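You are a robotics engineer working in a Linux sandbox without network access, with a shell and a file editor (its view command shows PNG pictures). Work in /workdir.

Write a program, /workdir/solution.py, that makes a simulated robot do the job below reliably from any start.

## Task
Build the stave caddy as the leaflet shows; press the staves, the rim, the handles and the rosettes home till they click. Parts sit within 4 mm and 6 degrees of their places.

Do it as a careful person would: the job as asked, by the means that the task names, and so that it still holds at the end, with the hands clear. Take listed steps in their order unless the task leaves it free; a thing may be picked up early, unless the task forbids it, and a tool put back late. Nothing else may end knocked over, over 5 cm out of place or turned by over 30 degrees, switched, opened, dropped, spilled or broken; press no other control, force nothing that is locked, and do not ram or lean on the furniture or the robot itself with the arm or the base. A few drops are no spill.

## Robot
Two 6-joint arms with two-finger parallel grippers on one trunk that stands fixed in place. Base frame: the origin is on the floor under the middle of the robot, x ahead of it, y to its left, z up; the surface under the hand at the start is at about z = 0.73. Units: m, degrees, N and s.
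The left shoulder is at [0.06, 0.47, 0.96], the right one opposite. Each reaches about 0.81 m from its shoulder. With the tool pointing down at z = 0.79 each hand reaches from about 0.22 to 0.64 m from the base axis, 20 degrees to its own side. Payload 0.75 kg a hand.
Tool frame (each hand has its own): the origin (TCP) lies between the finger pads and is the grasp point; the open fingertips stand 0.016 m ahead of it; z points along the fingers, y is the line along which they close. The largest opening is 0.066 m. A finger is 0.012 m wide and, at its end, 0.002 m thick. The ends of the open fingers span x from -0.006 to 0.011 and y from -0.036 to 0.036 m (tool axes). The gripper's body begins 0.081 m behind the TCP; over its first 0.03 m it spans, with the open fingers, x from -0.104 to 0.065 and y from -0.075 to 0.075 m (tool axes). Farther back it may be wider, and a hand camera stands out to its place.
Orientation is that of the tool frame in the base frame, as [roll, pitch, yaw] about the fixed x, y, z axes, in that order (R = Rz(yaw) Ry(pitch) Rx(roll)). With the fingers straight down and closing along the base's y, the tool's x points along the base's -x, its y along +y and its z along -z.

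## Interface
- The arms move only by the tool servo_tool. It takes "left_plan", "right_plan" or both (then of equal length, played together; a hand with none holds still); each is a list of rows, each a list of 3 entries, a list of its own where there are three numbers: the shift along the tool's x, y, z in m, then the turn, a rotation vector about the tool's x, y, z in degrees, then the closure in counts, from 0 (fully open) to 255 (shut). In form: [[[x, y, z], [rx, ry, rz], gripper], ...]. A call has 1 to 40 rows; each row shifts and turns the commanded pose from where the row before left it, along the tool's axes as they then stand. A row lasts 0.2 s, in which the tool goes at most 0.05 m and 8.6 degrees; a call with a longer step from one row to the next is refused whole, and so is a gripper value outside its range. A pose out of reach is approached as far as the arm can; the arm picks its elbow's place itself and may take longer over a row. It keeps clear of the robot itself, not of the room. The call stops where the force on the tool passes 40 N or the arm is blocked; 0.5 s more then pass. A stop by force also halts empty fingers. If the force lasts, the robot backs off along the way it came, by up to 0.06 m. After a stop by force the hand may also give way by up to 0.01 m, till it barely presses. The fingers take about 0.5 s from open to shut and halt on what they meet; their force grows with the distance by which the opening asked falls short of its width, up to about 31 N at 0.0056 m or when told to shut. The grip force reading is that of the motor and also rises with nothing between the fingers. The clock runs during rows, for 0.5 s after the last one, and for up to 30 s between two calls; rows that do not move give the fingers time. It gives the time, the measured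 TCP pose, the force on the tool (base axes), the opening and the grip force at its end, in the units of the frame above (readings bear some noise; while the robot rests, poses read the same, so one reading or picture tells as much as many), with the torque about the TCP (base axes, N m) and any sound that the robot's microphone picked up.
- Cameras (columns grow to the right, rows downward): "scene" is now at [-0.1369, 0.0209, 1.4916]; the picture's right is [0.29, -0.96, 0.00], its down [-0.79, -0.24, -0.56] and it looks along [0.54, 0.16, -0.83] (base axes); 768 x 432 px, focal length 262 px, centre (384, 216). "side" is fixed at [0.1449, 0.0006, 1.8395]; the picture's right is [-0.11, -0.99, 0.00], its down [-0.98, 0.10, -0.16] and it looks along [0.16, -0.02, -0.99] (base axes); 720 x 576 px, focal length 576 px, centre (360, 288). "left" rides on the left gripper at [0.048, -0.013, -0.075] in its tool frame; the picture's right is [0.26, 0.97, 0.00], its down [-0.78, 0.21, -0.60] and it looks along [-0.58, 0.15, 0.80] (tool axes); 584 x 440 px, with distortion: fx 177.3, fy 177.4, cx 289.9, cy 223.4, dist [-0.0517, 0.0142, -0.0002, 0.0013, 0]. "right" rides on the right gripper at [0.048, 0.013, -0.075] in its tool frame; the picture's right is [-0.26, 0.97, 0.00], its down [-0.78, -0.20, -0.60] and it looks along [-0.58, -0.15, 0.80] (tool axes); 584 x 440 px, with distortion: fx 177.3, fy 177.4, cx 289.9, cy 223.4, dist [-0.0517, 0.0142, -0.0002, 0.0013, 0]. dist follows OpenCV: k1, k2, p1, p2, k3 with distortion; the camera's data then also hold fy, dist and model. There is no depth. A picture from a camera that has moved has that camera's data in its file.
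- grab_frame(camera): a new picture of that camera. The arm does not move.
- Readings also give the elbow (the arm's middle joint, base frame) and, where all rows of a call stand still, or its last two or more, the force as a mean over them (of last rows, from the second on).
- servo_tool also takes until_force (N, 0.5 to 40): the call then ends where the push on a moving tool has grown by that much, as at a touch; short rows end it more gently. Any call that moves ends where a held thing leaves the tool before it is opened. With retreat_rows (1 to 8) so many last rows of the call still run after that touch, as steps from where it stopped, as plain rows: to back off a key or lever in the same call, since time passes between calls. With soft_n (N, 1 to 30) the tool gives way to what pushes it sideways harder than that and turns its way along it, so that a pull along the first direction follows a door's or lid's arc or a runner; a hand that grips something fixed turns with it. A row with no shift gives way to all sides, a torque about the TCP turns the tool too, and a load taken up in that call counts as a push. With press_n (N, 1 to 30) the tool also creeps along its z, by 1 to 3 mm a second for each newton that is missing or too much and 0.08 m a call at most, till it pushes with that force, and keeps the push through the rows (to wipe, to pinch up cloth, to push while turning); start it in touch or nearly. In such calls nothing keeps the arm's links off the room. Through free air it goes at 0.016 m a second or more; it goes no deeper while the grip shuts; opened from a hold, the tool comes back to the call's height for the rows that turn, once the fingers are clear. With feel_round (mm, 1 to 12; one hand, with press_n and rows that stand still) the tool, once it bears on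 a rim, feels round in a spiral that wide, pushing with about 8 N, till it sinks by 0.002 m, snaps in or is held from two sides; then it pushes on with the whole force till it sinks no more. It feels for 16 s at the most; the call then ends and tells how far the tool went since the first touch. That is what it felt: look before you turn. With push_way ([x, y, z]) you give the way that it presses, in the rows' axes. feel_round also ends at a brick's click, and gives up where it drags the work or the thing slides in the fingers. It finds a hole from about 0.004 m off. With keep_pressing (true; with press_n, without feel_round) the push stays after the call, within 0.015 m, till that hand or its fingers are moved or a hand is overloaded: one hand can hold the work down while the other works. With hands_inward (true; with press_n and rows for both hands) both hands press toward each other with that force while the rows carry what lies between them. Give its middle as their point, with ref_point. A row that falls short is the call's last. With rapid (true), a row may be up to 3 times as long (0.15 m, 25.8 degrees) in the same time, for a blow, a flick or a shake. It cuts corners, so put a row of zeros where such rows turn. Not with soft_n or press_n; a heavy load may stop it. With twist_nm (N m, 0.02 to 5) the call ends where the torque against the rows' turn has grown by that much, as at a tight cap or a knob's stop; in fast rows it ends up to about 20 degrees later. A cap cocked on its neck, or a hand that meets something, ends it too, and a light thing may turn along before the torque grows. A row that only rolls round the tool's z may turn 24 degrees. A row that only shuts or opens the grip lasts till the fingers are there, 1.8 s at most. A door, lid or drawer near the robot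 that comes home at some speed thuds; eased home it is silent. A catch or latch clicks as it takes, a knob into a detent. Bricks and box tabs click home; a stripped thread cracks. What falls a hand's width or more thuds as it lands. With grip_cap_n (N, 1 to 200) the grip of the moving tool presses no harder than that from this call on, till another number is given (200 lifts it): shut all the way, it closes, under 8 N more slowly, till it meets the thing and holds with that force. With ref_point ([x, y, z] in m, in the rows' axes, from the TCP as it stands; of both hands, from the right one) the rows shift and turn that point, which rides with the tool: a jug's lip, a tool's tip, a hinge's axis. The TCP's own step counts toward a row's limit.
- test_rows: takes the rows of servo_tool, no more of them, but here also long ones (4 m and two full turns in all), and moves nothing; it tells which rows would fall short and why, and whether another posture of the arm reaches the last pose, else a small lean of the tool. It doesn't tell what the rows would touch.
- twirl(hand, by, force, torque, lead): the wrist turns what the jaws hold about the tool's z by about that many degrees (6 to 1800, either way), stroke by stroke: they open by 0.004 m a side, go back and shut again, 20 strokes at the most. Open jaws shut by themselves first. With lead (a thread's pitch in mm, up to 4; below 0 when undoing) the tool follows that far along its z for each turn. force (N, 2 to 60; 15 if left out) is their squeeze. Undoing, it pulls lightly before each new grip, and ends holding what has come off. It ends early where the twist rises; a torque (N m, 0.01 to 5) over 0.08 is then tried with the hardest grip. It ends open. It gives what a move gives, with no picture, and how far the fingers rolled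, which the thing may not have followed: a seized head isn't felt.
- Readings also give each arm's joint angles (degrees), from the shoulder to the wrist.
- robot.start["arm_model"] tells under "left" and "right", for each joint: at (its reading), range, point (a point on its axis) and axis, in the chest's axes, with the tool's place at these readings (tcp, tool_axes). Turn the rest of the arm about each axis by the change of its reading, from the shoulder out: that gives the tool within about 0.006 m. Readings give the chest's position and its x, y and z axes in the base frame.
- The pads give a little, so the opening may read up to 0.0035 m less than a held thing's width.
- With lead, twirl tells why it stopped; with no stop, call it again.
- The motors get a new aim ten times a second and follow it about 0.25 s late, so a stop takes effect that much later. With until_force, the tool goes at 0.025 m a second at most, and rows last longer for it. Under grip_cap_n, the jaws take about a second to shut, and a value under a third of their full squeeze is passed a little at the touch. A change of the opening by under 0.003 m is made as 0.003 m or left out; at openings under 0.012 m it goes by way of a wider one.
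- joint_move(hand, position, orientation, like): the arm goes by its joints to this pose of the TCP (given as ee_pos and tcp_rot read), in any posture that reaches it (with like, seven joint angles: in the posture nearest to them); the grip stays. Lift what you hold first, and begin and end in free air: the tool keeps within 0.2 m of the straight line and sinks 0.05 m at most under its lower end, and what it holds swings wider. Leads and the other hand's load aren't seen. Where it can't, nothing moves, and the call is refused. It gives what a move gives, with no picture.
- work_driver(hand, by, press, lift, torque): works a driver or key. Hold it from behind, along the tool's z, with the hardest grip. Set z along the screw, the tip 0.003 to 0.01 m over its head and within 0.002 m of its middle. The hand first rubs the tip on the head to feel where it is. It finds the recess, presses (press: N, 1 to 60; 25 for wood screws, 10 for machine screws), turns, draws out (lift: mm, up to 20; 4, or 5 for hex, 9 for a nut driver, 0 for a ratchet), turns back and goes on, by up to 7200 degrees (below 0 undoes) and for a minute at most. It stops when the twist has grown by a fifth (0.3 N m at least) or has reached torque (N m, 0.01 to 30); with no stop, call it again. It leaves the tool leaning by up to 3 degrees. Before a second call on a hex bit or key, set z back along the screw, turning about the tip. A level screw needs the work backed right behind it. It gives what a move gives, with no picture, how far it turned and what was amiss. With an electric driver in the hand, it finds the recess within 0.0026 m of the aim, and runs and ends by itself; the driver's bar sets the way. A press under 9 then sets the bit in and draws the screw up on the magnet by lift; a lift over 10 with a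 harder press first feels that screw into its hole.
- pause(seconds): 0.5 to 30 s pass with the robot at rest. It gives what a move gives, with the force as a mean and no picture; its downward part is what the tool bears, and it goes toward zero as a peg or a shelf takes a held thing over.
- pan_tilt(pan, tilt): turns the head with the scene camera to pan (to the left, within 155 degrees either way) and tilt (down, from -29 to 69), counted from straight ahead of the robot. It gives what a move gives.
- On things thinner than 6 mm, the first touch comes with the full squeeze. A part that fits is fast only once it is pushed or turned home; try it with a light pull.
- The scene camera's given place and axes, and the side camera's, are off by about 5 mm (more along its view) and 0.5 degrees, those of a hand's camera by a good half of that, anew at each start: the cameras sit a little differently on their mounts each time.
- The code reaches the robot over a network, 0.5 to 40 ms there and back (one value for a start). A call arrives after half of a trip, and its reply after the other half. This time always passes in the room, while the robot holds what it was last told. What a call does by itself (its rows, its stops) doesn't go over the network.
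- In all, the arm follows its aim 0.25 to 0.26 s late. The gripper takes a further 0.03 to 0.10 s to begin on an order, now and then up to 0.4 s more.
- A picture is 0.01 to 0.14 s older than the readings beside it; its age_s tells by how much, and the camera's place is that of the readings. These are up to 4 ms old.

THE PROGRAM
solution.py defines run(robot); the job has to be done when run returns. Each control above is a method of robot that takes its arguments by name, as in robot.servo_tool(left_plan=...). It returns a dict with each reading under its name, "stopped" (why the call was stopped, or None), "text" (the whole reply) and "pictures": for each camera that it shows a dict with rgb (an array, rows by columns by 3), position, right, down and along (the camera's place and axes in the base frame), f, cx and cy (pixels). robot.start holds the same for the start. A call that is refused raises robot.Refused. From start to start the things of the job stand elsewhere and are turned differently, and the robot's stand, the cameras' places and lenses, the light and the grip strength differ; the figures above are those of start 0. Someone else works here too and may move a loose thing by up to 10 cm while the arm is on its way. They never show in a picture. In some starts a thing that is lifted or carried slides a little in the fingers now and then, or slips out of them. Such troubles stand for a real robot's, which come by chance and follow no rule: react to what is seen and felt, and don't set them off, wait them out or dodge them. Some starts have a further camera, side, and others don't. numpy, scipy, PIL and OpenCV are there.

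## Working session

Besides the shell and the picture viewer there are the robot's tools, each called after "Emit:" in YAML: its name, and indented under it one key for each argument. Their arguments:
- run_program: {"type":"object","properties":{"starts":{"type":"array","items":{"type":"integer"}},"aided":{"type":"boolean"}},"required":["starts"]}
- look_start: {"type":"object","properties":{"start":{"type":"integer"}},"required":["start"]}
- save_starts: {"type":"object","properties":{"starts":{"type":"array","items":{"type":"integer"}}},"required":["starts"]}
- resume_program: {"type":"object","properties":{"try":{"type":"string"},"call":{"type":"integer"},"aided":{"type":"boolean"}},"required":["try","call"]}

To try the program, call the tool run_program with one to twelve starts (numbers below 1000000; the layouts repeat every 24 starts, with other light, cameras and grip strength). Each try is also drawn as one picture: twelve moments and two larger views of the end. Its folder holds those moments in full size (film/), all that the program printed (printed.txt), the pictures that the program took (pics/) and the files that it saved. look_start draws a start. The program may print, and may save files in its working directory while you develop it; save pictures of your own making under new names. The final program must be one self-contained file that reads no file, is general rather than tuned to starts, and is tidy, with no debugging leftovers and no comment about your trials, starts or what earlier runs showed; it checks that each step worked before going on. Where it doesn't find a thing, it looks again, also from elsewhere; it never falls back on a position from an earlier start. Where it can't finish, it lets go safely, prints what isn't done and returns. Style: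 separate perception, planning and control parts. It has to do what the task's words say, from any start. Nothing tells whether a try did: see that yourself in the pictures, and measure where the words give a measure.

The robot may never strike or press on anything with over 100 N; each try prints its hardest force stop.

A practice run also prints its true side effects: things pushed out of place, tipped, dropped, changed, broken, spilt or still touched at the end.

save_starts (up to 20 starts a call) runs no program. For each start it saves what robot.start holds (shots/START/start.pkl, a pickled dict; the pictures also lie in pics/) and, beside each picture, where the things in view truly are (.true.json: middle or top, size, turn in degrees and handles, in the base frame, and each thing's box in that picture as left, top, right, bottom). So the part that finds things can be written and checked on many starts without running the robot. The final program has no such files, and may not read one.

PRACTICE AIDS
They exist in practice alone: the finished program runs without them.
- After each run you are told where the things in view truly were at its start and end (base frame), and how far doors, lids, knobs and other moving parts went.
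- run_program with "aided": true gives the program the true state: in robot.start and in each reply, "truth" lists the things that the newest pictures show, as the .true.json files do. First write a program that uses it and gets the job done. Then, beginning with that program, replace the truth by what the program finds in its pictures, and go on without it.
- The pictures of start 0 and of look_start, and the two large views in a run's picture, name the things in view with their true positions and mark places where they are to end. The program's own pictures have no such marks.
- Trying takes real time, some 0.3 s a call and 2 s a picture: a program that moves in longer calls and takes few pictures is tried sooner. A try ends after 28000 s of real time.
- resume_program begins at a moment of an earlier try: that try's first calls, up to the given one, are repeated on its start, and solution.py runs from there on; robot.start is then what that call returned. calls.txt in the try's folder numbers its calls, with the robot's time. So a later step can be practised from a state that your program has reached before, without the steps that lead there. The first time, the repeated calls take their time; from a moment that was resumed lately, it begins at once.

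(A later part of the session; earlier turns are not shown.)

```bash
cd /workdir/dev; cat src/00_head.py src/05_kit.py src/20_view.py src/40_edges.py; cat off.py
```

```text
"""Builds the stave caddy: pad, ten staves, four bands, rim, two handles and two rosettes.

Sections: geometry, kit and robot data, perception, control, planning, the job.
Lengths are in metres, angles in degrees, poses are 4 x 4 matrices in the base frame.
"""
import contextlib
import copy
import functools
import itertools

import cv2
import numpy as np
from scipy import ndimage
from scipy.optimize import least_squares
from scipy.spatial.transform import Rotation

MM = 0.001
UP = np.array([0.0, 0.0, 1.0])


def note(*words):
    pass


class Trouble(Exception):
    """A step has not worked out."""


# ======================================================================================
# Geometry
# ======================================================================================

def spin(axis, angle):
    """Rotation matrix about the x (0), y (1) or z (2) axis."""
    c, s = np.cos(np.radians(angle)), np.sin(np.radians(angle))
    i, j = (axis + 1) % 3, (axis + 2) % 3
    m = np.eye(3)
    m[i, i], m[i, j], m[j, i], m[j, j] = c, -s, s, c
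    return m


def from_rotvec(vector):
    return cv2.Rodrigues(np.radians(np.asarray(vector, float)))[0]


def to_rotvec(matrix):
    return Rotation.from_matrix(matrix).as_rotvec(degrees=True)


def turn_onto(a, b):
    """The shortest rotation that takes one direction to another."""
    axis = np.cross(a, b)
    return from_rotvec(unit(axis) * np.degrees(np.arctan2(np.linalg.norm(axis), np.dot(a, b))))


def pose(position=(0, 0, 0), rotation=np.eye(3)):
    m = np.eye(4)
    m[:3, :3], m[:3, 3] = rotation, position
    return m


def flat_pose(x, y, z, yaw):
    return pose((x, y, z), spin(2, yaw))


def inverse(m):
    return pose(-m[:3, :3].T @ m[:3, 3], m[:3, :3].T)


def apply(m, points):
    return np.asarray(points, float) @ m[:3, :3].T + m[:3, 3]


def shifted(m, shift):
    return pose(m[:3, 3] + shift, m[:3, :3])


def nudged(m, change):
    """The pose shifted (mm) along and turned about its own axes."""
    return m @ pose(np.asarray(change[:3]) * MM, from_rotvec(change[3:]))


def blend(a, b, share):
    turn = from_rotvec(share * to_rotvec(a[:3, :3].T @ b[:3, :3]))
    return pose(a[:3, 3] + share * (b[:3, 3] - a[:3, 3]), a[:3, :3] @ turn)


def gap(a, b):
    """Distance and angle between two poses."""
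    return np.linalg.norm(a[:3, 3] - b[:3, 3]), np.linalg.norm(to_rotvec(a[:3, :3].T @ b[:3, :3]))


def unit(v):
    v = np.asarray(v, float)
    return v / np.maximum(np.linalg.norm(v, axis=-1, keepdims=True), 1e-12)


def bearing(v):
    return np.degrees(np.arctan2(v[1], v[0]))


def heading(angle):
    return spin(2, angle)[:, 0]


def yaw_of(m):
    return bearing(m[:3, 0])


def tilt_of(m):
    return np.degrees(np.arccos(np.clip(m[2, 2], -1, 1)))


def wrap(angle, period=360.0):
    return (angle + period / 2) % period - period / 2


def hand_down(yaw, lean=0.0, lean_to=None):
    """Tool rotation with the camera facing along yaw and the fingers leaning towards lean_to."""
    across = heading((yaw if lean_to is None else lean_to) - 90)
    return from_rotvec(lean * across) @ spin(2, yaw) @ np.diag([-1.0, 1.0, -1.0])


# ======================================================================================
# The kit, as the leaflet shows it
# ======================================================================================

def rectangle(x, y, z=0.0):
    return np.array([(x, y, z), (-x, y, z), (-x, -y, z), (x, -y, z)], float) * MM


def cuboid(x, y, low, high, middle=(0, 0)):
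    return np.vstack([rectangle(x, y, low), rectangle(x, y, high)]) + np.array([*middle, 0]) * MM


def frame(x, y, inner_x, inner_y, height):
    """The corners of a frame's four bars."""
    return [bar for side in (-1, 1) for bar in (cuboid(x, (y - inner_y) / 2, 0, height, (0, side * (y + inner_y) / 2)),
                                                cuboid((x - inner_x) / 2, y, 0, height, (side * (x + inner_x) / 2, 0)))]


TABLE, TRAY = 0.730, 0.738
PLATFORM_EDGE, PLATFORM_FACE = 0.183, (0.776, 0.83)
BASE_HALF, BASE_TOP = (68 * MM, 52 * MM), 0.748
STAVE_HOLES = np.vstack([rectangle(36, 38), rectangle(54, 18), rectangle(0, 38)[::2]])
HOLE_RADIUS, HOLE_DEPTH = 4.65 * MM, 12 * MM
PAD_HALF, PAD_THICKNESS, PAD_ROUNDING = (46 * MM, 29 * MM), 14 * MM, 2.5 * MM
PAD_BODY = cuboid(46, 29, 0, 13)
STAVE_LENGTH, STAVE_RADIUS, STAVE_END_RADIUS, STAVE_TAPER = 96 * MM, 4.5 * MM, 3 * MM, 3 * MM
STAVE_TOP = BASE_TOP - HOLE_DEPTH + STAVE_LENGTH
STAVE_BODY, STAVE_CORE = cuboid(7, 7, -2, 96), cuboid(4.7, 4.7, 12, 96)
# A lying stave's pose has its origin in the middle and its x along the axis; this turns it into a standing one's.
FROM_FOOT = pose((-STAVE_LENGTH / 2, 0, 0), spin(1, 90))
STAVE_AXIS = np.outer(np.linspace(-0.5, 0.5, 7), (STAVE_LENGTH, 0, 0))
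BANDS = ["black", "cream", "pink", "brown"]
BAND_HALF, BAND_CORNER, BAND_WALL, BAND_HEIGHT = (64 * MM, 48 * MM), 12 * MM, 7 * MM, 18 * MM
BAND_BODY = frame(68, 52, 60, 44, 18)
HANDLE_HOLES = rectangle(54, 34)
ROSETTE_HOLES = rectangle(18, 38)[1::2]
RIM_HOLES = np.vstack([STAVE_HOLES, HANDLE_HOLES, ROSETTE_HOLES])
RIM_THICKNESS, RIM_WINDOW = 12 * MM, (44.5 * MM, 29.5 * MM)
RIM_BODY = [bar - RIM_THICKNESS * UP for bar in frame(68, 52, 44, 29, 12)]
CADDY_BODY = cuboid(72, 56, -18, 100)
HANDLE_CORNERS = np.array([(39.8, 0, 3.3), (30.8, 0, 39), (-30.8, 0, 39), (-39.8, 0, 3.3)]) * MM
HANDLE_RADIUS, HANDLE_PEG, HANDLE_TOP = 4.2 * MM, 9 * MM, 43 * MM
HANDLE_BODY = np.vstack([rectangle(46, 6, -2), rectangle(36, 6, 45)])
HANDLE_SEATS = [flat_pose(x * MM, 0, 0, 90) for x in (54, -54)]
# A rosette's heights are counted from the end of its pin.
ROSETTE_RADIUS, ROSETTE_PIN, ROSETTE_FACE = 15 * MM, 10 * MM, 18 * MM
HEART_RADIUS, HEART_TOP = 7.1 * MM, 22 * MM
PETAL_RADIUS, PETAL_MIDDLE = 4.6 * MM, np.array([11, 0, 18.8]) * MM
ROSETTE_BODY = cuboid(16, 16, 10, 23)
# Its petals, heart and collar as flattened balls: middle height, radius and half thickness.
ROSETTE_BALLS = np.array([(16, 14.5, 4), (19, 7, 3.2), (12.5, 7, 3)]) * MM
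# How far it leans when it has tipped over onto its pin and its petals.
ROSETTE_TIPPED = 52

# The right tray's fixed racks, in the frame of the stave rack.
RACK_PLACES = np.array([(x, y, 0) for x in (-22.5, 22.5) for y in (100, 50, 0, -50, -100)]) * MM
HANDLE_RACK, ROSETTE_RACK = flat_pose(-0.103, 0.082, 0, 0), flat_pose(-0.114, -0.0675, 0, 0)
HANDLE_SLOTS = [HANDLE_RACK @ flat_pose(0, y * MM, 12 * MM, 0) for y in (28, -28)]
RACK_HEIGHT, RACK_HOLE_RADIUS, TRAY_MIDDLE = 14 * MM, 5.1 * MM, (-0.116, 0, 0)

# ======================================================================================
# Perception: pictures
# ======================================================================================

class View:
    """A picture with its lens and the pose of its camera."""

    def __init__(self, picture, camera=None, joints=None, width=None):
        self.rgb = np.asarray(picture["rgb"], np.float32)
        self.focal = np.array([picture["f"], picture.get("fy", picture["f"])], float)
        self.centre = np.array([picture["cx"], picture["cy"]], float)
        self.dist = np.array(picture.get("dist", np.zeros(5)), float)
        if camera is None:
            axes = np.column_stack([picture["right"], picture["down"], picture["along"]])
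            camera = pose(picture["position"], Rotation.from_matrix(axes).as_matrix())
        self.camera, self.joints, self.width = camera, joints, width
        self.free = np.ones(self.rgb.shape[:2], np.float32)
        self.cache = {}

    @property
    def eye(self):
        return self.camera[:3, 3]

    def project(self, points, camera=None):
        camera = self.camera if camera is None else camera
        p = (np.asarray(points) - camera[:3, 3]) @ camera[:3, :3]
        depth = np.maximum(p[..., 2], 1e-4)
        x, y = p[..., 0] / depth, p[..., 1] / depth
        k1, k2, p1, p2, _ = self.dist
        r2 = np.minimum(x * x + y * y, 6.0)
        k = 1 + k1 * r2 + k2 * r2 * r2
        u = x * k + 2 * p1 * x * y + p2 * (r2 + 2 * x * x)
        v = y * k + p1 * (r2 + 2 * y * y) + 2 * p2 * x * y
        return np.stack([u, v], -1) * self.focal + self.centre

    def rays(self, pixels):
        matrix = np.array([[self.focal[0], 0, self.centre[0]], [0, self.focal[1], self.centre[1]], [0, 0, 1]])
        pixels = np.asarray(pixels, float)
        flat = cv2.undistortPoints(pixels.reshape(-1, 1, 2), matrix, self.dist)[:, 0]
        rays = unit(np.column_stack([flat, np.ones(len(flat))])) @ self.camera[:3, :3].T
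        return rays.reshape(pixels.shape[:-1] + (3,))

    def on_level(self, pixels, z):
        """The points at height z that these pixels show."""
        rays = self.rays(pixels)
        return self.eye + rays * ((z - self.eye[2]) / np.minimum(rays[..., 2], -1e-3))[..., None]

    def read(self, pixels, image=None):
        """Values of the picture, or of another layer of it, between the pixels; zero outside."""
        pixels = np.asarray(pixels)
        count = pixels.size // 2
        flat = np.zeros((-(-count // 1024) * 1024, 2), np.float32)
        flat[:count] = np.clip(pixels.reshape(-1, 2), -1e4, 1e4)
        image = self.rgb if image is None else image
        values = cv2.remap(image, flat.reshape(-1, 1024, 2), None, cv2.INTER_LINEAR)
        return values.reshape((-1,) + image.shape[2:])[:count].reshape(pixels.shape[:-1] + image.shape[2:])

    def shows(self, points):
        """Which points lie in the picture and clear of the fingers."""
        return self.read(self.project(points), self.free) > 0.99

    def hide(self, corners, camera=None):
        """Marks what a convex body with these corners hides; its part behind the lens is cut off."""
        camera = self.camera if camera is None else camera
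        depth = (corners - camera[:3, 3]) @ camera[:3, 2] - 2 * MM
        cuts = [corners[a] + (corners[b] - corners[a]) * depth[a] / (depth[a] - depth[b])
                for a in np.flatnonzero(depth > 0) for b in np.flatnonzero(depth <= 0)]
        if depth.max() > 0:
            pixels = self.project(np.vstack([corners[depth > 0], *cuts]), camera)
            cv2.fillConvexPoly(self.free, cv2.convexHull(np.round(pixels).astype(np.int32)), 0)

    def shrunk(self, factor):
        """A coarser copy of the view, in which the grain of a near thing no longer shows."""
        view = copy.copy(self)
        view.rgb, view.free = (cv2.resize(layer, None, fx=1 / factor, fy=1 / factor, interpolation=cv2.INTER_AREA)
                               for layer in (self.rgb, self.free))
        view.focal, view.centre, view.cache = self.focal / factor, (self.centre + 0.5) / factor - 0.5, {}
        return view

    def riding_with(self, other):
        """A copy of the view for looking at what is held: nothing is hidden, and its camera is where the other's is."""
        view = copy.copy(self)
        view.free, view.camera = np.ones_like(self.free), other.camera
        return view

    def behind(self, bodies):
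        """A copy of the view in which these convex bodies hide what lies behind them."""
        view = copy.copy(self)
        view.free = self.free.copy()
        for corners in bodies:
            view.hide(corners)
        return view


def gauss_newton(residuals, start, rounds=6, step=1e-3):
    """Least squares for small, well-scaled problems."""
    x = np.array(start, float)
    for _ in range(rounds):
        r = residuals(x)
        jacobian = np.column_stack([(residuals(x + step * e) - r) / step for e in np.eye(len(x))])
        change = np.linalg.lstsq(jacobian, -r, rcond=None)[0]
        x += change
        if np.abs(change).max() < 2e-3:
            break
    return x


def soften(errors, scale):
    """Errors in units of scale, with the large ones made to count little."""
    e = errors / scale
    return np.sign(e) * 2 * np.sqrt(np.log1p(e * e / 4))


# ======================================================================================
# Perception: the hand's own fingers
# ======================================================================================

# Outline edges of the finger on the tool's +y side, from its inner face (mm), the side on
# which the background lies, and the number of points to check on each.
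FINGER_EDGES = [((9.36, 5.30, 9.38), (16.54, 20.48, -26.12), 1, 12),
                ((2.68, 0.08, 16.89), (-2.10, 0.08, 16.43), -1, 5),
                ((-5.12, 0.93, 7.83), (-23.49, 6.00, -43.57), -1, 14)]
FINGER_HULLS = [[(7.5, 0, 18), (7.5, 3, 18), (-6, 0, 18), (-6, 3, 18), (18, 23, -28), (18, 4, -28),
                 (-30, 6, -58), (-30, 30, -58)],
                [(19, 4, -28), (19, 24, -28), (25, 6, -37), (25, 28, -37), (27, 6, -48), (27, 30, -48),
                 (-30, 6, -58), (-30, 45, -58), (25, 6, -68), (25, 45, -68)]]
MOUNT_SPREAD = np.array([3.0, 3.0, 3.0, 0.3, 0.3, 0.3])


def finger_outline(view, mount, shifts=np.zeros(3)):
    """Pixels on the outline of both fingers, and the normals that point to the background."""
    pixels, normals = [], []
    for side in (-1, 1):
        for a, b, outward, count in FINGER_EDGES:
            points = (np.linspace(a, b, count) * MM + [0, view.width / 2, 0]) * [1, side, 1]
            u = view.project(points - shifts[..., None, :], mount)
            t = unit(np.gradient(u, axis=-2))
            pixels.append(u)
            normals.append(t[..., ::-1] * [1, -1] * outward * side)
    return np.concatenate(pixels, -2), np.concatenate(normals, -2)


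def mask_fingers(view, mount):
    """Marks what the fingers and the gripper's body hide."""
    for side, hull in itertools.product((-1, 1), FINGER_HULLS):
        view.hide((np.array(hull) * MM + [0, view.width / 2, 0]) * [1, side, 1], mount)
    view.free[345:] = 0
    view.free = cv2.erode(view.free, np.ones((3, 3), np.uint8))


def mask_platform(view):
    """Marks what the robot's platform hides, which stands out over the table."""
    rows, columns = view.free.shape
    pixels = np.dstack(np.meshgrid(np.arange(1.5, columns, 4), np.arange(1.5, rows, 4)))
    clear = np.min([view.on_level(pixels, min(z, view.eye[2]))[..., 0] for z in PLATFORM_FACE], 0) > PLATFORM_EDGE + 0.011
    view.free *= cv2.resize(np.float32(clear), (columns, rows), interpolation=cv2.INTER_NEAREST)


def sight_fingers(chain, views):
    """The mount error that the open fingers show, and their measured outline."""
    view = views[0]
    light = np.mean([v.rgb.max(2) for v in views], axis=0)
    shifts = np.array(list(itertools.product(range(-11, 12), repeat=3)), float)
    u, n = finger_outline(view, chain.nominal_mount, shifts * MM)
    outside = np.minimum(view.read(u + 1.5 * n, light), view.read(u + 5 * n, light))
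    scores = np.clip(outside - view.read(u - 1.5 * n, light), -60, 90).sum(1)
    fits = []
    for _ in range(4):
        best = shifts[scores.argmax()]
        scores[np.linalg.norm(shifts - best, axis=1) < 4] = -np.inf
        error = np.r_[best, 0, 0, 0]
        for reach in (2.5, 1.5, 1.0):
            outline = trace_fingers(view, chain.mount(error), light, reach)
            error = gauss_newton(lambda e: np.r_[finger_errors(chain, outline, e), e / MOUNT_SPREAD], error, 3)
        close = np.abs(finger_errors(chain, outline, error)) < 1.5
        fits.append((outline[2][close].sum(), error, outline))
    return max(fits, key=lambda f: f[0])[1:]


def trace_fingers(view, mount, light, reach):
    """The dark-to-light edges next to the expected outline, and a weight for each."""
    u, n = finger_outline(view, mount)
    steps = np.arange(-reach - 2, reach + 2.01, 0.25)
    profiles = view.read(u[:, None] + n[:, None] * steps[:, None], light)
    first = (profiles[:, 12:-4] - profiles[:, 4:-12]).argmax(1)
    windows = np.array([p[k:k + 17] for p, k in zip(profiles, first)])
    low, high = windows[:, :2].mean(1), windows[:, -2:].mean(1)
    share = np.clip((high[:, None] - windows) / np.maximum(high - low, 1)[:, None], 0, 1)
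    edge = u + n * (steps[first] + 0.25 * (share.sum(1) - 0.5))[:, None]
    return view, edge, np.clip((high - low - 25) / 40, 0, 1)


def finger_errors(chain, outline, mount_error):
    view, edge, weight = outline
    u, n = finger_outline(view, chain.mount(mount_error))
    return soften(((edge - u) * n).sum(1), 0.25) * weight



# ======================================================================================
# Perception: outlines
# ======================================================================================

def edge_strength(view, points, tangents):
    """How clearly an edge runs through each point along its tangent (-1 to 1), and whether it shows."""
    if "edges" not in view.cache:
        fine = cv2.resize(np.log(view.rgb + 25), None, fx=2, fy=2, interpolation=cv2.INTER_CUBIC)
        fine = cv2.GaussianBlur(fine, (0, 0), 0.9)
        gx, gy = cv2.Sobel(fine, cv2.CV_32F, 1, 0) / 4, cv2.Sobel(fine, cv2.CV_32F, 0, 1) / 4
        view.cache["edges"] = np.dstack([(gx * gx).mean(2), (gx * gy).mean(2), (gy * gy).mean(2)])
    pixels = view.project(points)
    tx, ty = np.moveaxis(unit(view.project(points + tangents * MM) - pixels), -1, 0)
    xx, xy, yy = np.moveaxis(view.read(2 * pixels + 0.5, view.cache["edges"]), -1, 0)
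    along = np.sqrt(np.maximum(xx * tx * tx + 2 * xy * tx * ty + yy * ty * ty, 0))
    across = np.sqrt(np.maximum(xx + yy - along * along, 0))
    shown = view.read(pixels, view.free) > 0.99
    return shown * (across - along) / (across + 0.06), shown


def cord_edges(view, centres, tangents, radius, flat=None):
    """Edge strengths on both sides of a round cord, or of one drawn out by the vector flat."""
    side = unit(np.cross(tangents, centres - view.eye))
    offset = radius * side
    if flat is not None:
        offset = offset + np.sign((side * flat).sum(-1, keepdims=True)) * flat
    return edge_strength(view, np.stack([centres + offset, centres - offset]), tangents)


def rod_score(views, feet, tops, count=8):
    """How clearly the views show both sides of staves that run from these feet to these tops."""
    shares = np.linspace(0, 1, count)[:, None]
    centres = feet[..., None, :] + shares * (tops - feet)[..., None, :]
    total, weight = 0.0, 0.0
    for view in views:
        strength, shown = cord_edges(view, centres, unit(tops - feet)[..., None, :], STAVE_RADIUS)
        sides = strength.sum(-1)
        total = total + 0.5 * sides.mean(0) + 0.5 * sides.min(0)
        weight = weight + shown.sum(-1).mean(0)
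    return total / np.maximum(weight, 0.7 * count)


def standing_score(views, places, low, high):
    """rod_score for upright staves, between two heights."""
    flat = np.asarray(places)[..., :3] * [1, 1, 0]
    return rod_score(views, flat + low * UP, flat + high * UP)


def climb(score, start, steps, rounds=5):
    """Searches ever finer grids about the best parameters so far; returns them and their score."""
    best, steps = np.array(start, float), np.array(steps, float)
    reach = range(-2, 3) if len(best) <= 3 else range(-1, 2)
    grid = np.array(list(itertools.product(reach, repeat=len(best))))
    for _ in range(rounds):
        trials = best + grid * steps
        scores = score(trials)
        best, steps = trials[scores.argmax()], steps * (0.5 if len(best) <= 3 else 0.7)
    return best, scores.max()


def laid_out(trials, points, shift=True):
    """A model's points (or, without shift, its directions) for each trial of x, y and yaw."""
    turned = (points[:, 0] + 1j * points[:, 1]) * np.exp(1j * np.radians(trials[:, 2:3]))
    if shift:
        turned = turned + trials[:, :1] + 1j * trials[:, 1:2]
    return np.stack([turned.real, turned.imag, np.broadcast_to(points[:, 2], turned.shape)], -1)


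def trial_of(place):
    return np.array([place[0, 3], place[1, 3], yaw_of(place)])


class Chart:
    """A grid on a level plane, for looking at the table from straight above."""

    def __init__(self, middle, half, z, cell):
        self.cell = cell
        steps = np.arange(-round(half / cell), round(half / cell) + 1) * cell
        self.points = np.stack(np.broadcast_arrays(middle[0] + steps[None, :], middle[1] + steps[:, None], z), -1)

    def of(self, view, layer=None):
        return view.read(view.project(self.points), layer)

    def stencil(self, paint, half, yaw):
        """A small chart of a model, turned by yaw; paint gives its value at a model's x and y."""
        steps = np.arange(-round(half / self.cell), round(half / self.cell) + 1) * self.cell
        local = (steps[None, :] + 1j * steps[:, None]) * np.exp(-1j * np.radians(yaw))
        return paint(local.real, local.imag).astype(np.float32)

    def matches(self, layer, paint, half, yaws, count, apart):
        """The best places (x, y, yaw, score) of a stencil on a layer, no two closer than apart."""
        layer = layer.astype(np.float32)
        maps = np.array([cv2.filter2D(layer, -1, self.stencil(paint, half, yaw), borderType=cv2.BORDER_CONSTANT)
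                         for yaw in yaws])
        best, which, found = maps.max(0), maps.argmax(0), []
        for _ in range(count):
            cell = np.unravel_index(best.argmax(), best.shape)
            found.append((*self.points[cell][:2], yaws[which[cell]], best[cell]))
            best[np.linalg.norm(self.points - self.points[cell], axis=2) < apart] = -np.inf
        return found


def box_distance(x, y, half_x, half_y, radius=0.0):
    """Distance beyond the outline of a rectangle with rounded corners; negative inside."""
    dx, dy = np.abs(x) - half_x + radius, np.abs(y) - half_y + radius
    return np.hypot(np.maximum(dx, 0), np.maximum(dy, 0)) + np.minimum(np.maximum(dx, dy), 0) - radius


def trace(view, points, tangents, image, reach):
    """The edges next to an outline: their pixels, normals and weights; NaN weighs what is hidden."""
    pixels = view.project(points)
    normals = unit(view.project(points + tangents * MM) - pixels)[:, ::-1] * [1, -1]
    steps = np.arange(-reach - 1.25, reach + 1.26, 0.25)
    profiles = view.read(pixels[:, None] + normals[:, None] * steps[:, None], image).reshape(len(points), len(steps), -1)
    slopes, steps = np.sqrt(np.mean((profiles[:, 8:] - profiles[:, :-8]) ** 2, axis=2)), steps[4:-4]
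    peaks = (slopes[:, 1:-1] >= slopes[:, :-2]) & (slopes[:, 1:-1] >= slopes[:, 2:])
    ranks = peaks * slopes[:, 1:-1] * np.exp(-(steps[1:-1] / reach) ** 2)
    best, rows = ranks.argmax(1) + 1, np.arange(len(points))
    before, top, after = (slopes[rows, best + k] for k in (-1, 0, 1))
    offsets = steps[best] + 0.125 * np.clip((after - before) / np.maximum(2 * top - before - after, 1e-6), -1, 1)
    weights = (ranks.max(1) > 0) * np.clip((top - 5) / 15, 0, 1)
    shown = view.read(pixels, view.free) > 0.99
    return pixels + normals * offsets[:, None], normals, np.where(shown, weights, np.nan)


def fit_outline(views, outline, spread, start=None, layer=None, reaches=(3.0, 2.0, 1.5)):
    """Fits a model to the edges in some views.

    outline(parameters, eye) gives the model's points and tangents; each parameter is expected
    within its spread of zero. Returns the parameters, and for each view and point how well an
    edge bears it out (0 to 1; NaN where it is hidden).
    """
    spread = np.array(spread, float)
    x = np.zeros(len(spread)) if start is None else start / spread
    images = [view.rgb if layer is None else layer(view) for view in views]

    def misses(x):
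        return np.array([((view.project(outline(x * spread, view.eye)[0]) - edge) * normal).sum(1)
                         for view, (edge, normal, _) in zip(views, traces)])

    for reach in reaches:
        traces = [trace(view, *outline(x * spread, view.eye), image, reach) for view, image in zip(views, images)]
        weights = np.array([t[2] for t in traces])
        x = gauss_newton(lambda x: np.r_[(soften(misses(x), 0.15 * reach) * np.nan_to_num(weights)).ravel(),
                                         soften(x, 1.0)], x, 3)
    return x * spread, weights * (np.abs(misses(x)) < 0.8)


def support(marks, least=0.3):
    """The share of an outline's visible points that edges bear out; less if too few are visible."""
    return np.nansum(marks) / max(np.isfinite(marks).sum(), least * np.size(marks))


def circles(centres, radius, count=10):
    """Points and tangents of level circles."""
    angles = 2 * np.pi * np.arange(count) / count
    out = np.column_stack([np.cos(angles), np.sin(angles), np.zeros(count)])
    points = np.reshape(centres, (-1, 1, 3)) + radius * out
    return points.reshape(-1, 3), np.tile(np.cross(UP, out), (len(points), 1))


def box_sides(half_x, half_y, inset, count):
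    """Points along a rectangle's four sides, short of its corners, and their outward normals."""
    points, normals = [], []
    for angle, (out, along) in zip((0, 90, 180, 270), itertools.cycle([(half_x, half_y), (half_y, half_x)])):
        points += [out * heading(angle) + s * heading(angle + 90) for s in np.linspace(inset - along, along - inset, count)]
        normals += [heading(angle)] * count
    return np.array(points), np.array(normals)


ANY_LEVEL = (10, 10, 10, 10)


def moved(place, change):
    """A level pose shifted along the base's x and y (mm), turned and, with a fourth number, raised."""
    shift = np.array([change[0], change[1], sum(change[3:])]) * MM
    return flat_pose(*place[:3, 3] + shift, yaw_of(place) + change[2])


def fit_load(view, tool, load, outline, reaches=(3, 2, 1.5)):
    """The pose in the tool frame of a part that may have slid or swung in the fingers, and its support.

    outline(pose, eye) gives the part's points and tangents.
    """
    def moved_outline(change, eye):
        return outline(nudged(tool, change) @ load, eye)

    trials = np.array([(x, 0, z, 0, swing, 0) for x in range(-8, 9, 2) for z in range(-4, 11, 2) for swing in range(-16, 17, 2)])
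    points, tangents = np.swapaxes([moved_outline(trial, view.eye) for trial in trials], 0, 1)
    starts = [np.zeros(6), trials[edge_strength(view, points, tangents)[0].mean(1).argmax()]]
    fits = [fit_outline([view], moved_outline, (3, 1, 3, 3, 5, 2), start, reaches=reaches) for start in starts]
    change, marks = max(fits, key=lambda fit: support(fit[1]))
    note("load", change, [support(f[1]) for f in fits])
    return nudged(np.eye(4), change) @ load, support(marks)
from lib import *
import pickle,json,glob,os,time
np.set_printoptions(suppress=True,linewidth=220,precision=2)
def rundir(r): return r if os.path.isdir(r) else sorted(glob.glob(f'/workdir/runs/{r}*'))[0]
import functools
@functools.lru_cache(64)
def rec(r):
    R=pickle.load(open(rundir(r)+'/rec.pkl','rb'))
    for h in ('left','right'):
        fs=sorted((f for f in glob.glob(f'{rundir(r)}/pics/*_{h}.png') if not os.path.basename(f).startswith('000')),key=lambda f:int(os.path.basename(f).split('_')[0]))
        vs=[d for d in R['views'] if d['hand']==h]
        for d,f in zip(vs[::-1],fs[::-1]): d['file']=f
    return R
LENS=dict(f=177.3,fy=177.4,cx=289.9,cy=223.4,dist=[-0.0517,0.0142,-0.0002,0.0013,0])
import geo
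_p=geo.start(0)['pictures']['right']; LENS={k:_p[k] for k in LENS}
def chain_of(d):
    ch=Chain(d['hand']); ch.offsets=d['offsets']; ch.mount_error=d['mount']; return ch
def load(r,d,ch=None):
    rgb=cv2.imread(d['file'])[...,::-1]
    ch=ch or chain_of(d)
    v=View(dict(LENS,rgb=rgb),ch.true_pose(d['joints'])@ch.mount(),d['joints'],d['width']); mask_fingers(v,ch.mount()); (d["width"]>0.06 and mask_platform(v)); v.n=d['n']; v.truth=d.get('truth'); v.chain=ch; v.hand=d['hand']
    return v
def getview(r,n,ch=None): return load(r,[d for d in rec(r)['views'] if d['n']==n][0],ch)
def bgr(v): return np.ascontiguousarray(np.clip(v.rgb if hasattr(v,'rgb') else v,0,255).astype(np.uint8)[...,::-1])
def draw(v,pts=(),scale=2,colour=(0,255,0),im=None,r=1):
    if im is None: im=cv2.resize(bgr(v),None,fx=scale,fy=scale,interpolation=cv2.INTER_CUBIC)
    for u in v.project(np.asarray(pts).reshape(-1,3)) if len(pts) else []:
        if np.abs(u).max()<2000: cv2.circle(im,tuple(int(round(c*16)) for c in (u+0.5)*scale-0.5),r*16,colour,-1,cv2.LINE_AA,4)
    return im
def ortho(v,frame,hx,hy,res=0.25e-3):
    xs=np.arange(-hx,hx,res)+res/2; ys=np.arange(-hy,hy,res)+res/2
    P=np.stack(np.broadcast_arrays(xs[None,:],-ys[:,None],0.),-1)
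    u=v.project(apply(frame,P)).astype(np.float32)
    return cv2.remap(bgr(v),u,None,cv2.INTER_CUBIC)
from mont import mont
def things(name,truth): return [t for t in truth or [] if name in t['name']]
import lib as _lib
class _U(pickle.Unpickler):
    def persistent_load(self,i): return None
    def find_class(self,m,n): return getattr(_lib,n) if hasattr(_lib,n) and isinstance(getattr(_lib,n),type) and not m.startswith(('numpy','scipy')) else super().find_class(m,n)
def ck(r,n): return _U(open(rundir(r)+'/ck_%d.pkl'%n,'rb')).load()
```

```bash
cd /workdir/dev; cat src/70_job.py src/90_run.py; cat e30.py devlog.py build.sh mres.sh x7.py
```

```text
# ======================================================================================
# The job: what is known of the table, and finding things on it
# ======================================================================================

# Distance, turn, lean and side lean of the views in which an arm learns its offsets.
LEARNING_VIEWS = [(0.22, 0, 0, 0), (0.21, -45, 10, 0), (0.21, 0, 10, -22), (0.21, 45, 10, 0), (0.21, 0, 10, 22),
                  (0.24, 0, 35, 0), (0.28, 20, 0, 0)]
ALL_ROUND = [(0, 0, 0), (-20, 8, -24), (20, 8, 24), (0, 30, 0)]
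PLATE_HEIGHTS = {"base": BASE_TOP, "rim": TRAY + RIM_THICKNESS}
MIDDLE_SPOTS = [(x, y) for y in (0.0, 0.12, -0.12) for x in (0.44, 0.32, 0.55)]
LEFT_SPOTS = [(0.43, 0.28), (0.33, 0.22), (0.53, 0.2), (0.56, 0.38), (0.33, 0.4), (0.25, 0.28), (0.45, 0.48), (0.62, 0.28)]
RIGHT_SPOTS = [(0.33, -0.22), (0.25, -0.25), (0.43, -0.25), (0.33, -0.4), (0.45, -0.42), (0.23, -0.42), (0.33, -0.1),
               (0.55, -0.3), (0.55, -0.48), (0.33, -0.58)]


class Scout:
    """Looks for the parts with the hands' cameras and remembers where they are."""

    def __init__(self, robot):
        self.left, self.right = Arm(robot, "left"), Arm(robot, "right")
        self.records, self.outlines, self.table_views = [], {}, []
        self.places, self.rosettes, self.mistaken = {}, [], []
        self.looks, self.layers, self.rimmed, self.handles = 0, 0, False, []
        self.floor, self.on_rim, self.caught = SAFE_HEIGHT, [], None
        self.standing = np.zeros(len(STAVE_HOLES), bool)
        self.racked = np.ones(len(RACK_PLACES), bool)

    def home(self, arm):
        return pose((0.33, -0.36 * arm.chain.side, 1.0), hand_down(20 * arm.chain.side))

    def park(self, arm):
        if gap(arm.target, self.home(arm))[0] > 0.02:
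            arm.travel(self.home(arm), 0.94)

    def look_at(self, arm, target, *how):
        """Pictures the target; None if the arm cannot get such a view."""
        floor = self.crossing(arm)
        tool = viewpoint(arm.chain, np.asarray(target, float), *how, floor=floor)
        if tool is None:
            return None
        arm.travel(tool, floor)
        return arm.past_load(arm.look())

    def crossing(self, arm):
        """The height at which a hand, with what it holds, clears all that is on the table."""
        return max(self.floor, self.floor - FINGERTIP - 5 * MM + arm.overhang())

    def sweep(self, arm, spots):
        """Overviews of these spots of the table, one after the other."""
        for (x, y), turn in zip(spots, itertools.cycle((0, -30, 25))):
            view = self.look_at(arm, (x, y, TRAY), 0.3, turn)
            if view is not None:
                yield view, (x, y)

    def near(self, arm, place, spots):
        """Views of a place: two close ones, then overviews about it and of other spots."""
        for _ in range(2):
            self.looks += 1
            turn = (0, 30, -30)[self.looks % 3]
            view = self.look_at(arm, place - (0, 0.12 * arm.chain.side * arm.holds, 0), 0.22, turn)
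            if view is not None:
                yield view, place[:2]
        around = [place[:2] + shift for shift in ((0, 0), (0.08, 0), (0, 0.1), (0, -0.1))]
        yield from self.sweep(arm, around + spots)

    def learn(self, arm, name, spots, views):
        """Finds a plate and pictures it from several sides, for the arm's calibration."""
        z, taken = PLATE_HEIGHTS[name], []
        for view, _ in self.sweep(arm, spots):
            taken.append(view)
            sighting = sight_plates(view, z).get(name)
            if sighting:
                break
        else:
            raise Trouble("the %s is not to be seen" % name)
        self.records.append((arm.chain, name, z, sighting))
        for how in views:
            view = self.look_at(arm, sighting.plate[:3, 3], *how)
            if view is not None:
                taken.append(view)
                found = sight_plates(view, z).get(name)
                if found:
                    sighting = found
                    self.records.append((arm.chain, name, z, found))
        if arm.chain not in self.outlines:
            arm.chain.mount_error, self.outlines[arm.chain] = sight_fingers(arm.chain, taken)
        plates = calibrate(self.records, self.outlines)
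        for (_, kind, height, _), plate in zip(self.records, plates):
            self.places[kind] = levelled(plate, height)
        self.table_views += [(arm.chain, view) for view in taken]
        for chain, view in self.table_views:
            view.camera = chain.true_pose(view.joints) @ chain.mount()

    def get_ready(self):
        """Calibrates both arms on the base and the rim, and finds the stave rack."""
        for arm in (self.left, self.right):
            arm.jump(self.home(arm))
        self.learn(self.left, "base", MIDDLE_SPOTS, LEARNING_VIEWS)
        self.park(self.left)
        self.learn(self.right, "base", [self.places["base"][:2, 3]] + MIDDLE_SPOTS, LEARNING_VIEWS)
        self.learn(self.right, "rim", RIGHT_SPOTS, LEARNING_VIEWS[:4])
        self.seek_rack()
        for _, view in self.table_views[-4:]:
            self.note_rosettes(view)

    def seek_rack(self):
        """Finds the stave rack, starting behind the rim."""
        for spot in [self.places["rim"][:2, 3] + (0.2, -0.07), (0.5, -0.3), (0.6, -0.3), (0.5, -0.4), (0.5, -0.2)]:
            views = [self.look_at(self.right, (*spot, 0.78), 0.24, turn, 15) for turn in (-25, 25)]
            views = [view for view in views if view is not None]
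            if views:
                rack, scores = find_rack(views, spot)
                note("rack", rack[:2, 3], scores)
                if np.median(scores) > 0.15:
                    self.places["rack"] = rack
                    self.note_rosettes(views[0])
                    return
        raise Trouble("the staves are not to be seen")

    def note_rosettes(self, view, middle=None):
        """Notes the rosettes that a view shows about a point or the right tray, and returns them."""
        view = view.behind([apply(self.places["base"], CADDY_BODY)] * self.rimmed)
        seen = find_rosettes(view, apply(self.places["rack"], TRAY_MIDDLE) if middle is None else middle, 0.26, TRAY)
        self.rosettes = seen + [old for old in self.rosettes if all(gap(old, new)[0] > 0.02 for new in seen)]
        return seen

    def layer_height(self, more=0):
        return BASE_TOP + (self.layers + more) * BAND_HEIGHT

    def rim_seat(self, above=0.0):
        return levelled(self.places["base"], STAVE_TOP + above)

    def caddy_guesses(self, view):
        """Poses at which the view may show the base, beginning with the known one."""
        known = self.places["base"]
        yield known
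        if self.rimmed:
            yield from rim_guesses(view, known[:2, 3], 0.22, STAVE_TOP)
        yield from find_pads(view, known[:2, 3], 0.2, BASE_TOP)
        if self.layers:
            yield from band_guesses(view, known[:2, 3], 0.25, self.layer_height(-1))
        sighting = sight_plates(view, BASE_TOP, least=7).get("base")
        if sighting:
            yield sighting.plate

    def spot_caddy(self, view):
        """Notes the base's pose if the view shows it; returns whether it does."""
        known, fits = self.places["base"], []
        for guess in self.caddy_guesses(view):
            guess = turned_like(levelled(guess, BASE_TOP), known)
            if self.rimmed:
                rim = levelled(guess, STAVE_TOP)
                hidden = view.behind([apply(rim, body) for body in self.on_rim])
                fits.append((*fit_rim(hidden, rim, (5, 5, 1.5, 0.3, 0.3, 3)), None))
            else:
                fits.append(fit_caddy(view, guess, self.standing, self.layers))
            if fits[-1][1] > 0.72:
                break
        place, backing, each = max(fits, key=lambda fit: fit[1])
        note("caddy", (place - known)[:3, 3] / MM, wrap(yaw_of(place) - yaw_of(known)), [f[1] for f in fits], each)
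        if backing > 0.53:
            self.places["base"], self.marks = levelled(place, BASE_TOP), each
        return backing > 0.53

    def seek_caddy(self, arm):
        """Finds the base where it was, or else near by; returns the view that shows it."""
        middle = self.places["base"][:3, 3] + 0.06 * self.rimmed * UP
        for view, _ in self.near(arm, middle, MIDDLE_SPOTS):
            if self.spot_caddy(view):
                return view
        raise Trouble("the base is not to be seen")

    def seek_pad(self):
        """Finds the pad in two views that agree, and notes the rosettes that they show."""
        arm = self.right
        start = self.places["pad"] if "pad" in self.places else self.places["rack"] @ flat_pose(-0.2, -0.09, 0, 0)
        for view, spot in self.near(arm, start[:3, 3], RIGHT_SPOTS + MIDDLE_SPOTS):
            for pad in find_pads(view, spot, 0.25, TRAY, ANY_LEVEL):
                second = self.look_at(arm, pad[:3, 3], 0.19, -25)
                for again in find_pads(second, pad[:2, 3], 0.1, pad[2, 3], ANY_LEVEL) if second else []:
                    if np.linalg.norm((again - pad)[:2, 3]) < 0.012:
                        self.places["pad"] = fit_pad([view, second], again, ANY_LEVEL)[0]
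                        self.note_rosettes(view)
                        return self.places["pad"]
        raise Trouble("the pad is not to be seen")

    def past_staves(self, view):
        """The view without what the standing staves hide."""
        return view.behind([apply(self.places["base"], STAVE_CORE + hole - HOLE_DEPTH * UP) for hole in STAVE_HOLES[self.standing]])

    def past_upright(self, view):
        """The view without what the standing and the racked staves hide."""
        return self.past_staves(view).behind([apply(self.places["rack"], STAVE_CORE + foot) for foot in RACK_PLACES[self.racked]])

    def all_round(self, arm, target, distance):
        """Views of a target from several sides, for finding a fallen stave."""
        arm.closure = 0
        views = (self.look_at(arm, target, distance, *how) for how in ALL_ROUND)
        return [self.past_upright(view) for view in views if view is not None]

    def seek_stave(self):
        """Finds a fallen stave, along the way from the rack to the base and then all about.

        What looks like one is looked at closely; if nothing is clear, the likeliest is taken.
        """
        base, rack, checked = self.places["base"][:2, 3], self.places["rack"][:2, 3], []
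        spots = [self.places["stave"][:2, 3]] if "stave" in self.places else []
        spots += [base, (base + rack) / 2, base + (0, 0.12), base + (0.15, 0), rack, rack - (0.2, 0.05), rack + (0.12, 0)]
        for spot in spots:
            views = self.all_round(self.right, (*spot, TRAY), 0.26)
            fits = [fit_lying_stave(views[k:] + views[:k], guess) for k in range(len(views))
                    for guess in lying_guesses(views[k], spot, 0.18)]
            for stave, likeness in sorted(fits, key=lambda fit: -fit[1]):
                others = self.mistaken + [fit[0] for fit in checked]
                if likeness > 0.17 and all(np.linalg.norm((stave - other)[:2, 3]) > 0.015 for other in others):
                    close = self.all_round(self.right, stave[:3, 3], 0.17)
                    checked.append(fit_lying_stave(close + views * (len(close) < 3), stave, range(-8, 9, 4)))
                    note("lying?", stave[:3, 3] / MM, likeness, checked[-1][0][:3, 3] / MM, yaw_of(checked[-1][0]), tilt_of(checked[-1][0]), checked[-1][1], len(close))
                    if checked[-1][1] > 0.27:
                        return checked[-1][0]
        stave, likeness = max(checked, key=lambda fit: fit[1], default=(None, 0))
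        if likeness < 0.13:
            self.mistaken, self.racked[self.slot] = [], True
            raise Trouble("the stave that has left the rack is not to be seen")
        return stave

    def sight_laid_pad(self, arm):
        """The pose of the pad on or near the base; None if it is not there."""
        arm.closure = 0
        view, base = self.past_staves(self.seek_caddy(arm)), self.places["base"]
        fits = [fit_pad([view], guess, (5, 5, 5)) for guess in [base] + pad_guesses(view, base[:2, 3], 0.15, BASE_TOP)]
        pad, backing = max(fits, key=lambda fit: fit[1])
        note("pad on base", apply(inverse(base), pad[:3, 3]) / MM, wrap(yaw_of(pad) - yaw_of(base), 180), [f[1] for f in fits])
        return turned_like(pad, base) if backing > 0.55 else None

    def seek_band(self, colour):
        """Finds a band in two views that agree, and notes the other bands that they show."""
        arm = self.left
        start = self.places[colour][:3, 3] if colour in self.places else np.array([*LEFT_SPOTS[0], TRAY])
        for view, spot in self.near(arm, start, LEFT_SPOTS + MIDDLE_SPOTS):
            band = self.note_bands(view, spot).get(colour)
            second = None if band is None else self.look_at(arm, band[:3, 3], 0.22, -25)
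            again = second and self.note_bands(second, band[:2, 3]).get(colour)
            if again is not None and gap(turned_like(again, band), band)[0] < 0.012:
                self.places[colour] = fit_band([view, second], again)[0]
                return self.places[colour]
        raise Trouble("the %s band is not to be seen" % colour)

    def note_bands(self, view, middle):
        """Notes the loose bands that a view shows, and returns them by colour."""
        found = {colour: place for colour, place in find_bands(view, middle, 0.28, TRAY).items()
                 if gap(place, self.places["base"])[0] > 0.08}
        self.places.update(found)
        return found

    def seek_rim(self):
        for view, _ in self.near(self.right, self.places["rim"][:3, 3], RIGHT_SPOTS + MIDDLE_SPOTS):
            sighting = sight_plates(view, PLATE_HEIGHTS["rim"]).get("rim")
            if sighting:
                self.places["rim"] = levelled(sighting.plate, sighting.plate[2, 3])
                return self.places["rim"]
        raise Trouble("the rim is not to be seen")

    def seek_handle(self):
        """Finds a handle in its rack."""
        slots = [self.places["rack"] @ slot for slot in HANDLE_SLOTS]
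        for view, _ in self.near(self.right, (self.places["rack"] @ HANDLE_RACK)[:3, 3], []):
            self.note_rosettes(view)
            for slot in slots:
                note("handle?", handle_shows(view, slot))
                if handle_shows(view, slot) > 0.5:
                    return slot
        raise Trouble("no handle is to be seen")

    def seek_rosette(self):
        """Finds a loose rosette in two views that agree."""
        arm = self.right
        start = self.rosettes[0][:3, 3] if self.rosettes else apply(self.places["rack"], TRAY_MIDDLE)
        for view, spot in self.near(arm, start, RIGHT_SPOTS + MIDDLE_SPOTS):
            for rosette in self.note_rosettes(view, spot):
                second = self.look_at(arm, rosette[:3, 3], 0.2, -30, 15)
                for again in find_rosettes(second, rosette[:2, 3], 0.04, TRAY) if second else []:
                    place, likeness = max((fit_rosette([view, second], shifted(again, lower * UP), 6) for lower in (0, TABLE - TRAY)),
                                          key=lambda fit: fit[1])
                    note("rosette", place[:3, 3] / MM, tilt_of(place), yaw_of(place), likeness)
                    if likeness > 0.36 and place[2, 3] < TRAY + 0.025:
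                        self.rosettes = [other for other in self.rosettes if gap(other, place)[0] > 0.025]
                        return place
        raise Trouble("no rosette is to be seen")

    def band_blocks(self):
        """The bands that wait for their turn."""
        return [Block(self.places[colour], np.add(BAND_HALF, BAND_WALL / 2), TRAY + BAND_HEIGHT, BAND_CORNER, BAND_WALL)
                for colour in BANDS[self.layers + 1:] if colour in self.places]

    def tray_blocks(self, without=None):
        """What stands on the right tray, but for the stave in one slot."""
        rack = self.places["rack"]
        blocks = [Block(rack, (0.035, 0.112), TRAY + RACK_HEIGHT), Block(rack @ ROSETTE_RACK, (0.012, 0.045), TRAY + 0.014),
                  Block(rack @ HANDLE_RACK, (0.047, 0.039), TRAY + 0.013)]
        blocks += [Block(rack @ slot, (0.046, 0.007), TRAY + 0.055) for slot in HANDLE_SLOTS if len(self.handles) < 2]
        blocks += [post(apply(rack, RACK_PLACES[slot]), STAVE_RADIUS, TRAY + STAVE_LENGTH)
                   for slot in np.flatnonzero(self.racked) if slot != without]
        return blocks + [post(rosette[:3, 3], ROSETTE_RADIUS, rosette[2, 3] + HEART_TOP) for rosette in self.rosettes]

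    def low_blocks(self):
        """All that is known to stand about while the staves are set."""
        base, rim = self.places["base"], self.places["rim"]
        return self.tray_blocks() + self.stave_blocks() + [Block(rim, BASE_HALF, rim[2, 3]), Block(base, BASE_HALF, BASE_TOP),
                                                           Block(base, PAD_HALF, BASE_TOP + PAD_THICKNESS)]

    def spare_spots(self):
        """Spots of the right tray that are free once the pad and the rim have left it."""
        return apply(self.places["rack"], [(-0.21, y, 0) for y in (-0.08, -0.02, 0.04)])

    def caddy_blocks(self):
        """The caddy with its rim, and its handles."""
        rim = self.rim_seat()
        return [Block(rim, (0.072, 0.056), STAVE_TOP - 0.008)] + [Block(rim @ seat, (0.04, 0.005), STAVE_TOP + HANDLE_TOP)
                                                                  for seat in self.handles]

    def stave_blocks(self):
        return [post(hole, STAVE_RADIUS, STAVE_TOP) for hole in apply(self.places["base"], STAVE_HOLES[self.standing])]


def run(robot):
    job = Job(robot)
    steps = [("finding the kit", job.get_ready), ("bringing the base within reach", job.centre_base), ("the pad", job.lay_pad),
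             ("the staves", job.set_staves), ("the bands", job.slip_on_bands), ("the rim", job.fit_on_rim),
             ("the handles", job.fit_on_handles), ("the rosettes", job.fit_on_rosettes)]
    for done, (name, step) in enumerate(steps):
        try:
            step()
        except (Trouble, robot.Refused) as trouble:
            print("Stopped, as %s. Not done: %s." % (trouble, ", ".join(name for name, _ in steps[done:])))
            break
    else:
        print("The caddy is built.")
    job.withdraw()
_sits = Job.band_sits
def band_sits(self, arm):
    r = _sits(self, arm)
    on = [t for t in things("band") if np.linalg.norm(t["centre"][:2] - self.places["base"][:2, 3]) < 0.04]
    if on or Spy.truth:
        good = len(on) == self.layers + 1 and all(t["tilt"] < 4 for t in on) and max(t["centre"][2] for t in on) < self.layer_height(1)
        log("TRUTH", r, good, [(t["centre"], t["yaw"], t["tilt"]) for t in on[-1:]] if not good else "")
        if not good and len(on) > self.layers: checkpoint(self, "hung")
    return r
Job.band_sits = band_sits
_ck = checkpoint
def checkpoint(job, tag):
    if tag != "low": _ck(job, tag)
_back = Job.back_off
def back_off(self, arm):
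    _back(self, arm); checkpoint(self, "trouble")
Job.back_off = back_off
_lay = Job.lay_pad
def lay_pad(self): checkpoint(self, "centred"); _lay(self); checkpoint(self, "pad")
Job.lay_pad = lay_pad
_rim = Job.fit_on_rim
def fit_on_rim(self): _rim(self); checkpoint(self, "rim")
Job.fit_on_rim = fit_on_rim
def lying(): return [(t["centre"], t["yaw"], t["tilt"]) for t in things("stave") if t["centre"][2] < 0.78 or t["tilt"] > 5]
_seek = Job.seek_stave
def seek_stave(self):
    checkpoint(self, "seek")
    try: return _seek(self)
    finally:
        b = things("base"); log("TRUTH lying", lying(), "offset", b and self.places["base"][:2, 3] - b[0]["centre"][:2])
Job.seek_stave = seek_stave
run = guarded(run)

# ---------------- development harness (not part of the final program) ----------------
import pickle, time, os, traceback
np.set_printoptions(suppress=True, linewidth=200, precision=2)
LOG = open("log.txt", "w")
REC = dict(calls=[], views=[], notes=[])
def log(*a):
    print("[%d]" % Spy.n, *a, file=LOG); LOG.flush()
class Spy:
    n = 0
    truth = {}
    def __init__(self, robot):
        self.r = robot; self.start = robot.start; self.Refused = robot.Refused
        Spy.truth = robot.start.get("truth"); Spy.last_truth = Spy.truth
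    def __getattr__(self, name):
        def call(**kw):
            r = getattr(self.r, name)(**kw); Spy.n += 1
            if r.get("truth") and name == "grab_frame": Spy.last_truth = r["truth"]
            REC["calls"].append((Spy.n, name, {k: v for k, v in kw.items() if not k.endswith("_plan")}, {k: v for k, v in r.items() if k not in ("pictures",)}))
            extra = [l for l in r.get("text", "").split("\n") if l and not l.startswith(("left_", "right_", "time_s", "chest", "head pan", "right joints", "left joints", "stops so far")) and l.strip()]
            if name != "grab_frame" and extra: log("   >>", " | ".join(extra)[:300])
            return r
        return call
_look, _send = Arm.look, Arm.send
def look(self, *a, **k):
    v = _look(self, *a, **k); v.n = Spy.n; v.truth = Spy.last_truth
    REC["views"].append(dict(n=Spy.n, hand=self.name, joints=v.joints, width=v.width, camera=v.camera, offsets=self.chain.offsets.copy(), mount=self.chain.mount_error.copy(), truth=Spy.last_truth))
    return v
def send(self, aims, *a, **k):
    try: _send(self, aims, *a, **k)
    finally: REC["notes"].append(("send", Spy.n, self.name, np.array(aims), self.aim.copy(), self.joints.copy(), self.goal.copy(), self.trail.copy(), self.trails.copy(), None, self.force.copy(), self.width))
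Arm.look, Arm.send = look, send
def save_rec(): pickle.dump(REC, open("rec.pkl", "wb"))
def things(name, truth=None): return [t for t in (truth or Spy.last_truth or []) if name in t["name"]]

def checkpoint(job, tag):
    log("checkpoint", tag)
    if tag != "ready": job = copy.copy(job); job.table_views = []; job.records = []; job.outlines = {}
    class P(pickle.Pickler):
        def persistent_id(self, o): return "robot" if isinstance(o, Spy) else None
        def reducer_override(self, o):
            if isinstance(o, View): return (View.__new__, (View,), {k: ({} if k == "cache" else v.astype(np.uint8) if k in ("rgb", "free") else v) for k, v in o.__dict__.items()})
            return NotImplemented
    import sys, types
    m = sys.modules.setdefault(__name__, types.ModuleType(__name__)); m.__dict__.update({k: v for k, v in globals().items() if isinstance(v, type)})
    with open("ck_%d.pkl" % Spy.n, "wb") as f: P(f).dump(job)
def restore(robot, path):
    class U(pickle.Unpickler):
        def persistent_load(self, i): return robot
        def find_class(self, m, n): return globals()[n] if n in globals() and isinstance(globals()[n], type) and not m.startswith(("numpy", "scipy")) else super().find_class(m, n)
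    Spy.n = int(path.split("_")[-1][:-4])
    job = U(open(path, "rb")).load()
    for _, v in getattr(job, "table_views", []): v.rgb, v.free = v.rgb.astype(np.float32), v.free.astype(np.float32)
    fresh = Job(robot)
    for o, f in ((job, fresh), (job.left, fresh.left), (job.right, fresh.right)):
        for k, v in f.__dict__.items(): o.__dict__.setdefault(k, v)
    return job

def state(a, tag=""):
    T = a.tool; r = a.reply
    log(tag, "p", T[:3, 3] * 1000, "err", (T - a.target)[:3, 3] * 1000, "F", a.force, "w", round(a.width * 1000, 1), "side", a.side_push[:2])
def observe(arm, c, d=0.2, z=0.83):
    out = bearing(c - arm.chain.shoulder)
    for lean in range(70, 0, -3):
        T = pose(np.array([c[0], c[1], z]) - d * heading(out), hand_down(out, lean))
        if arm.chain.margin(T) > 0: break
    log("observer lean", lean)
    arm.move(shifted(T, [0, 0, 0.05]), T)
def guarded(f):
    def run(robot):
        robot = Spy(robot)
        try: f(robot)
        except SystemError: log('END')
        except Exception:
            log(traceback.format_exc()); print(traceback.format_exc()[-120:])
        finally: save_rec()
    return run
def note(*w): log(*[round(float(x), 3) if isinstance(x, (float, np.floating)) else np.array(x) if isinstance(x, list) else x for x in w])
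#!/bin/bash
# usage: build.sh [extra files...]  -> dev/lib.py (library) and solution.py (library + extras)
cd /workdir/dev
cat src/*.py > lib.py
cat lib.py "$@" > ../solution.py
#!/bin/bash
# usage: mres.sh "CASES list" [extra scripts]
cd /workdir/dev; echo "CASES = $1" > ckname.py; shift; ./build.sh devlog.py ckname.py "$@" multi.py && python -c "import lib"

DROP = [None]
_rows_to = Arm.rows_to
def rows_to(self, aim, eased):
    rows = _rows_to(self, aim, eased)
    if DROP[0] is not None and self.closure == 255:
        for row in rows:
            DROP[0] -= 1
            if DROP[0] < 0: row[2] = 190
        if DROP[0] < 0:
            log("DROPPING at", self.command[:3, 3]); DROP[0] = None; self.closure = 190
    return rows
Arm.rows_to = rows_to
def lying(): return [(t["centre"], t["yaw"], t["tilt"]) for t in things("stave") if t["centre"][2] < 0.78 or t["tilt"] > 5]
_seek = Job.seek_stave
def seek_stave(self):
    checkpoint(self, "seek")
    try: return _seek(self)
    finally:
        b = things("base"); log("TRUTH lying", lying(), "offset", b and self.places["base"][:2, 3] - b[0]["centre"][:2])
Job.seek_stave = seek_stave
def lost(job):
    job.__dict__.setdefault("clearing", np.array([*job.places["base"][:2, 3] + (0.17, 0), TABLE]))
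    job.slot = np.flatnonzero(~job.racked)[-1]; job.hole = job.free_holes()[-1]
    job.persist(job.right, job.take_stave, job.put_stave, job.stave_sits); job.mind_pad(job.right)
def inject(job, seed, slots):
    rng = np.random.default_rng(seed); done = set(); _put = Job.put_stave; _push = Job.push_home
    def put_stave(self, arm):
        if self.slot in slots and self.slot not in done:
            done.add(self.slot); DROP[0] = int(rng.integers(2, 26))
        try: _put(self, arm)
        finally: DROP[0] = None
    Job.put_stave = put_stave
```

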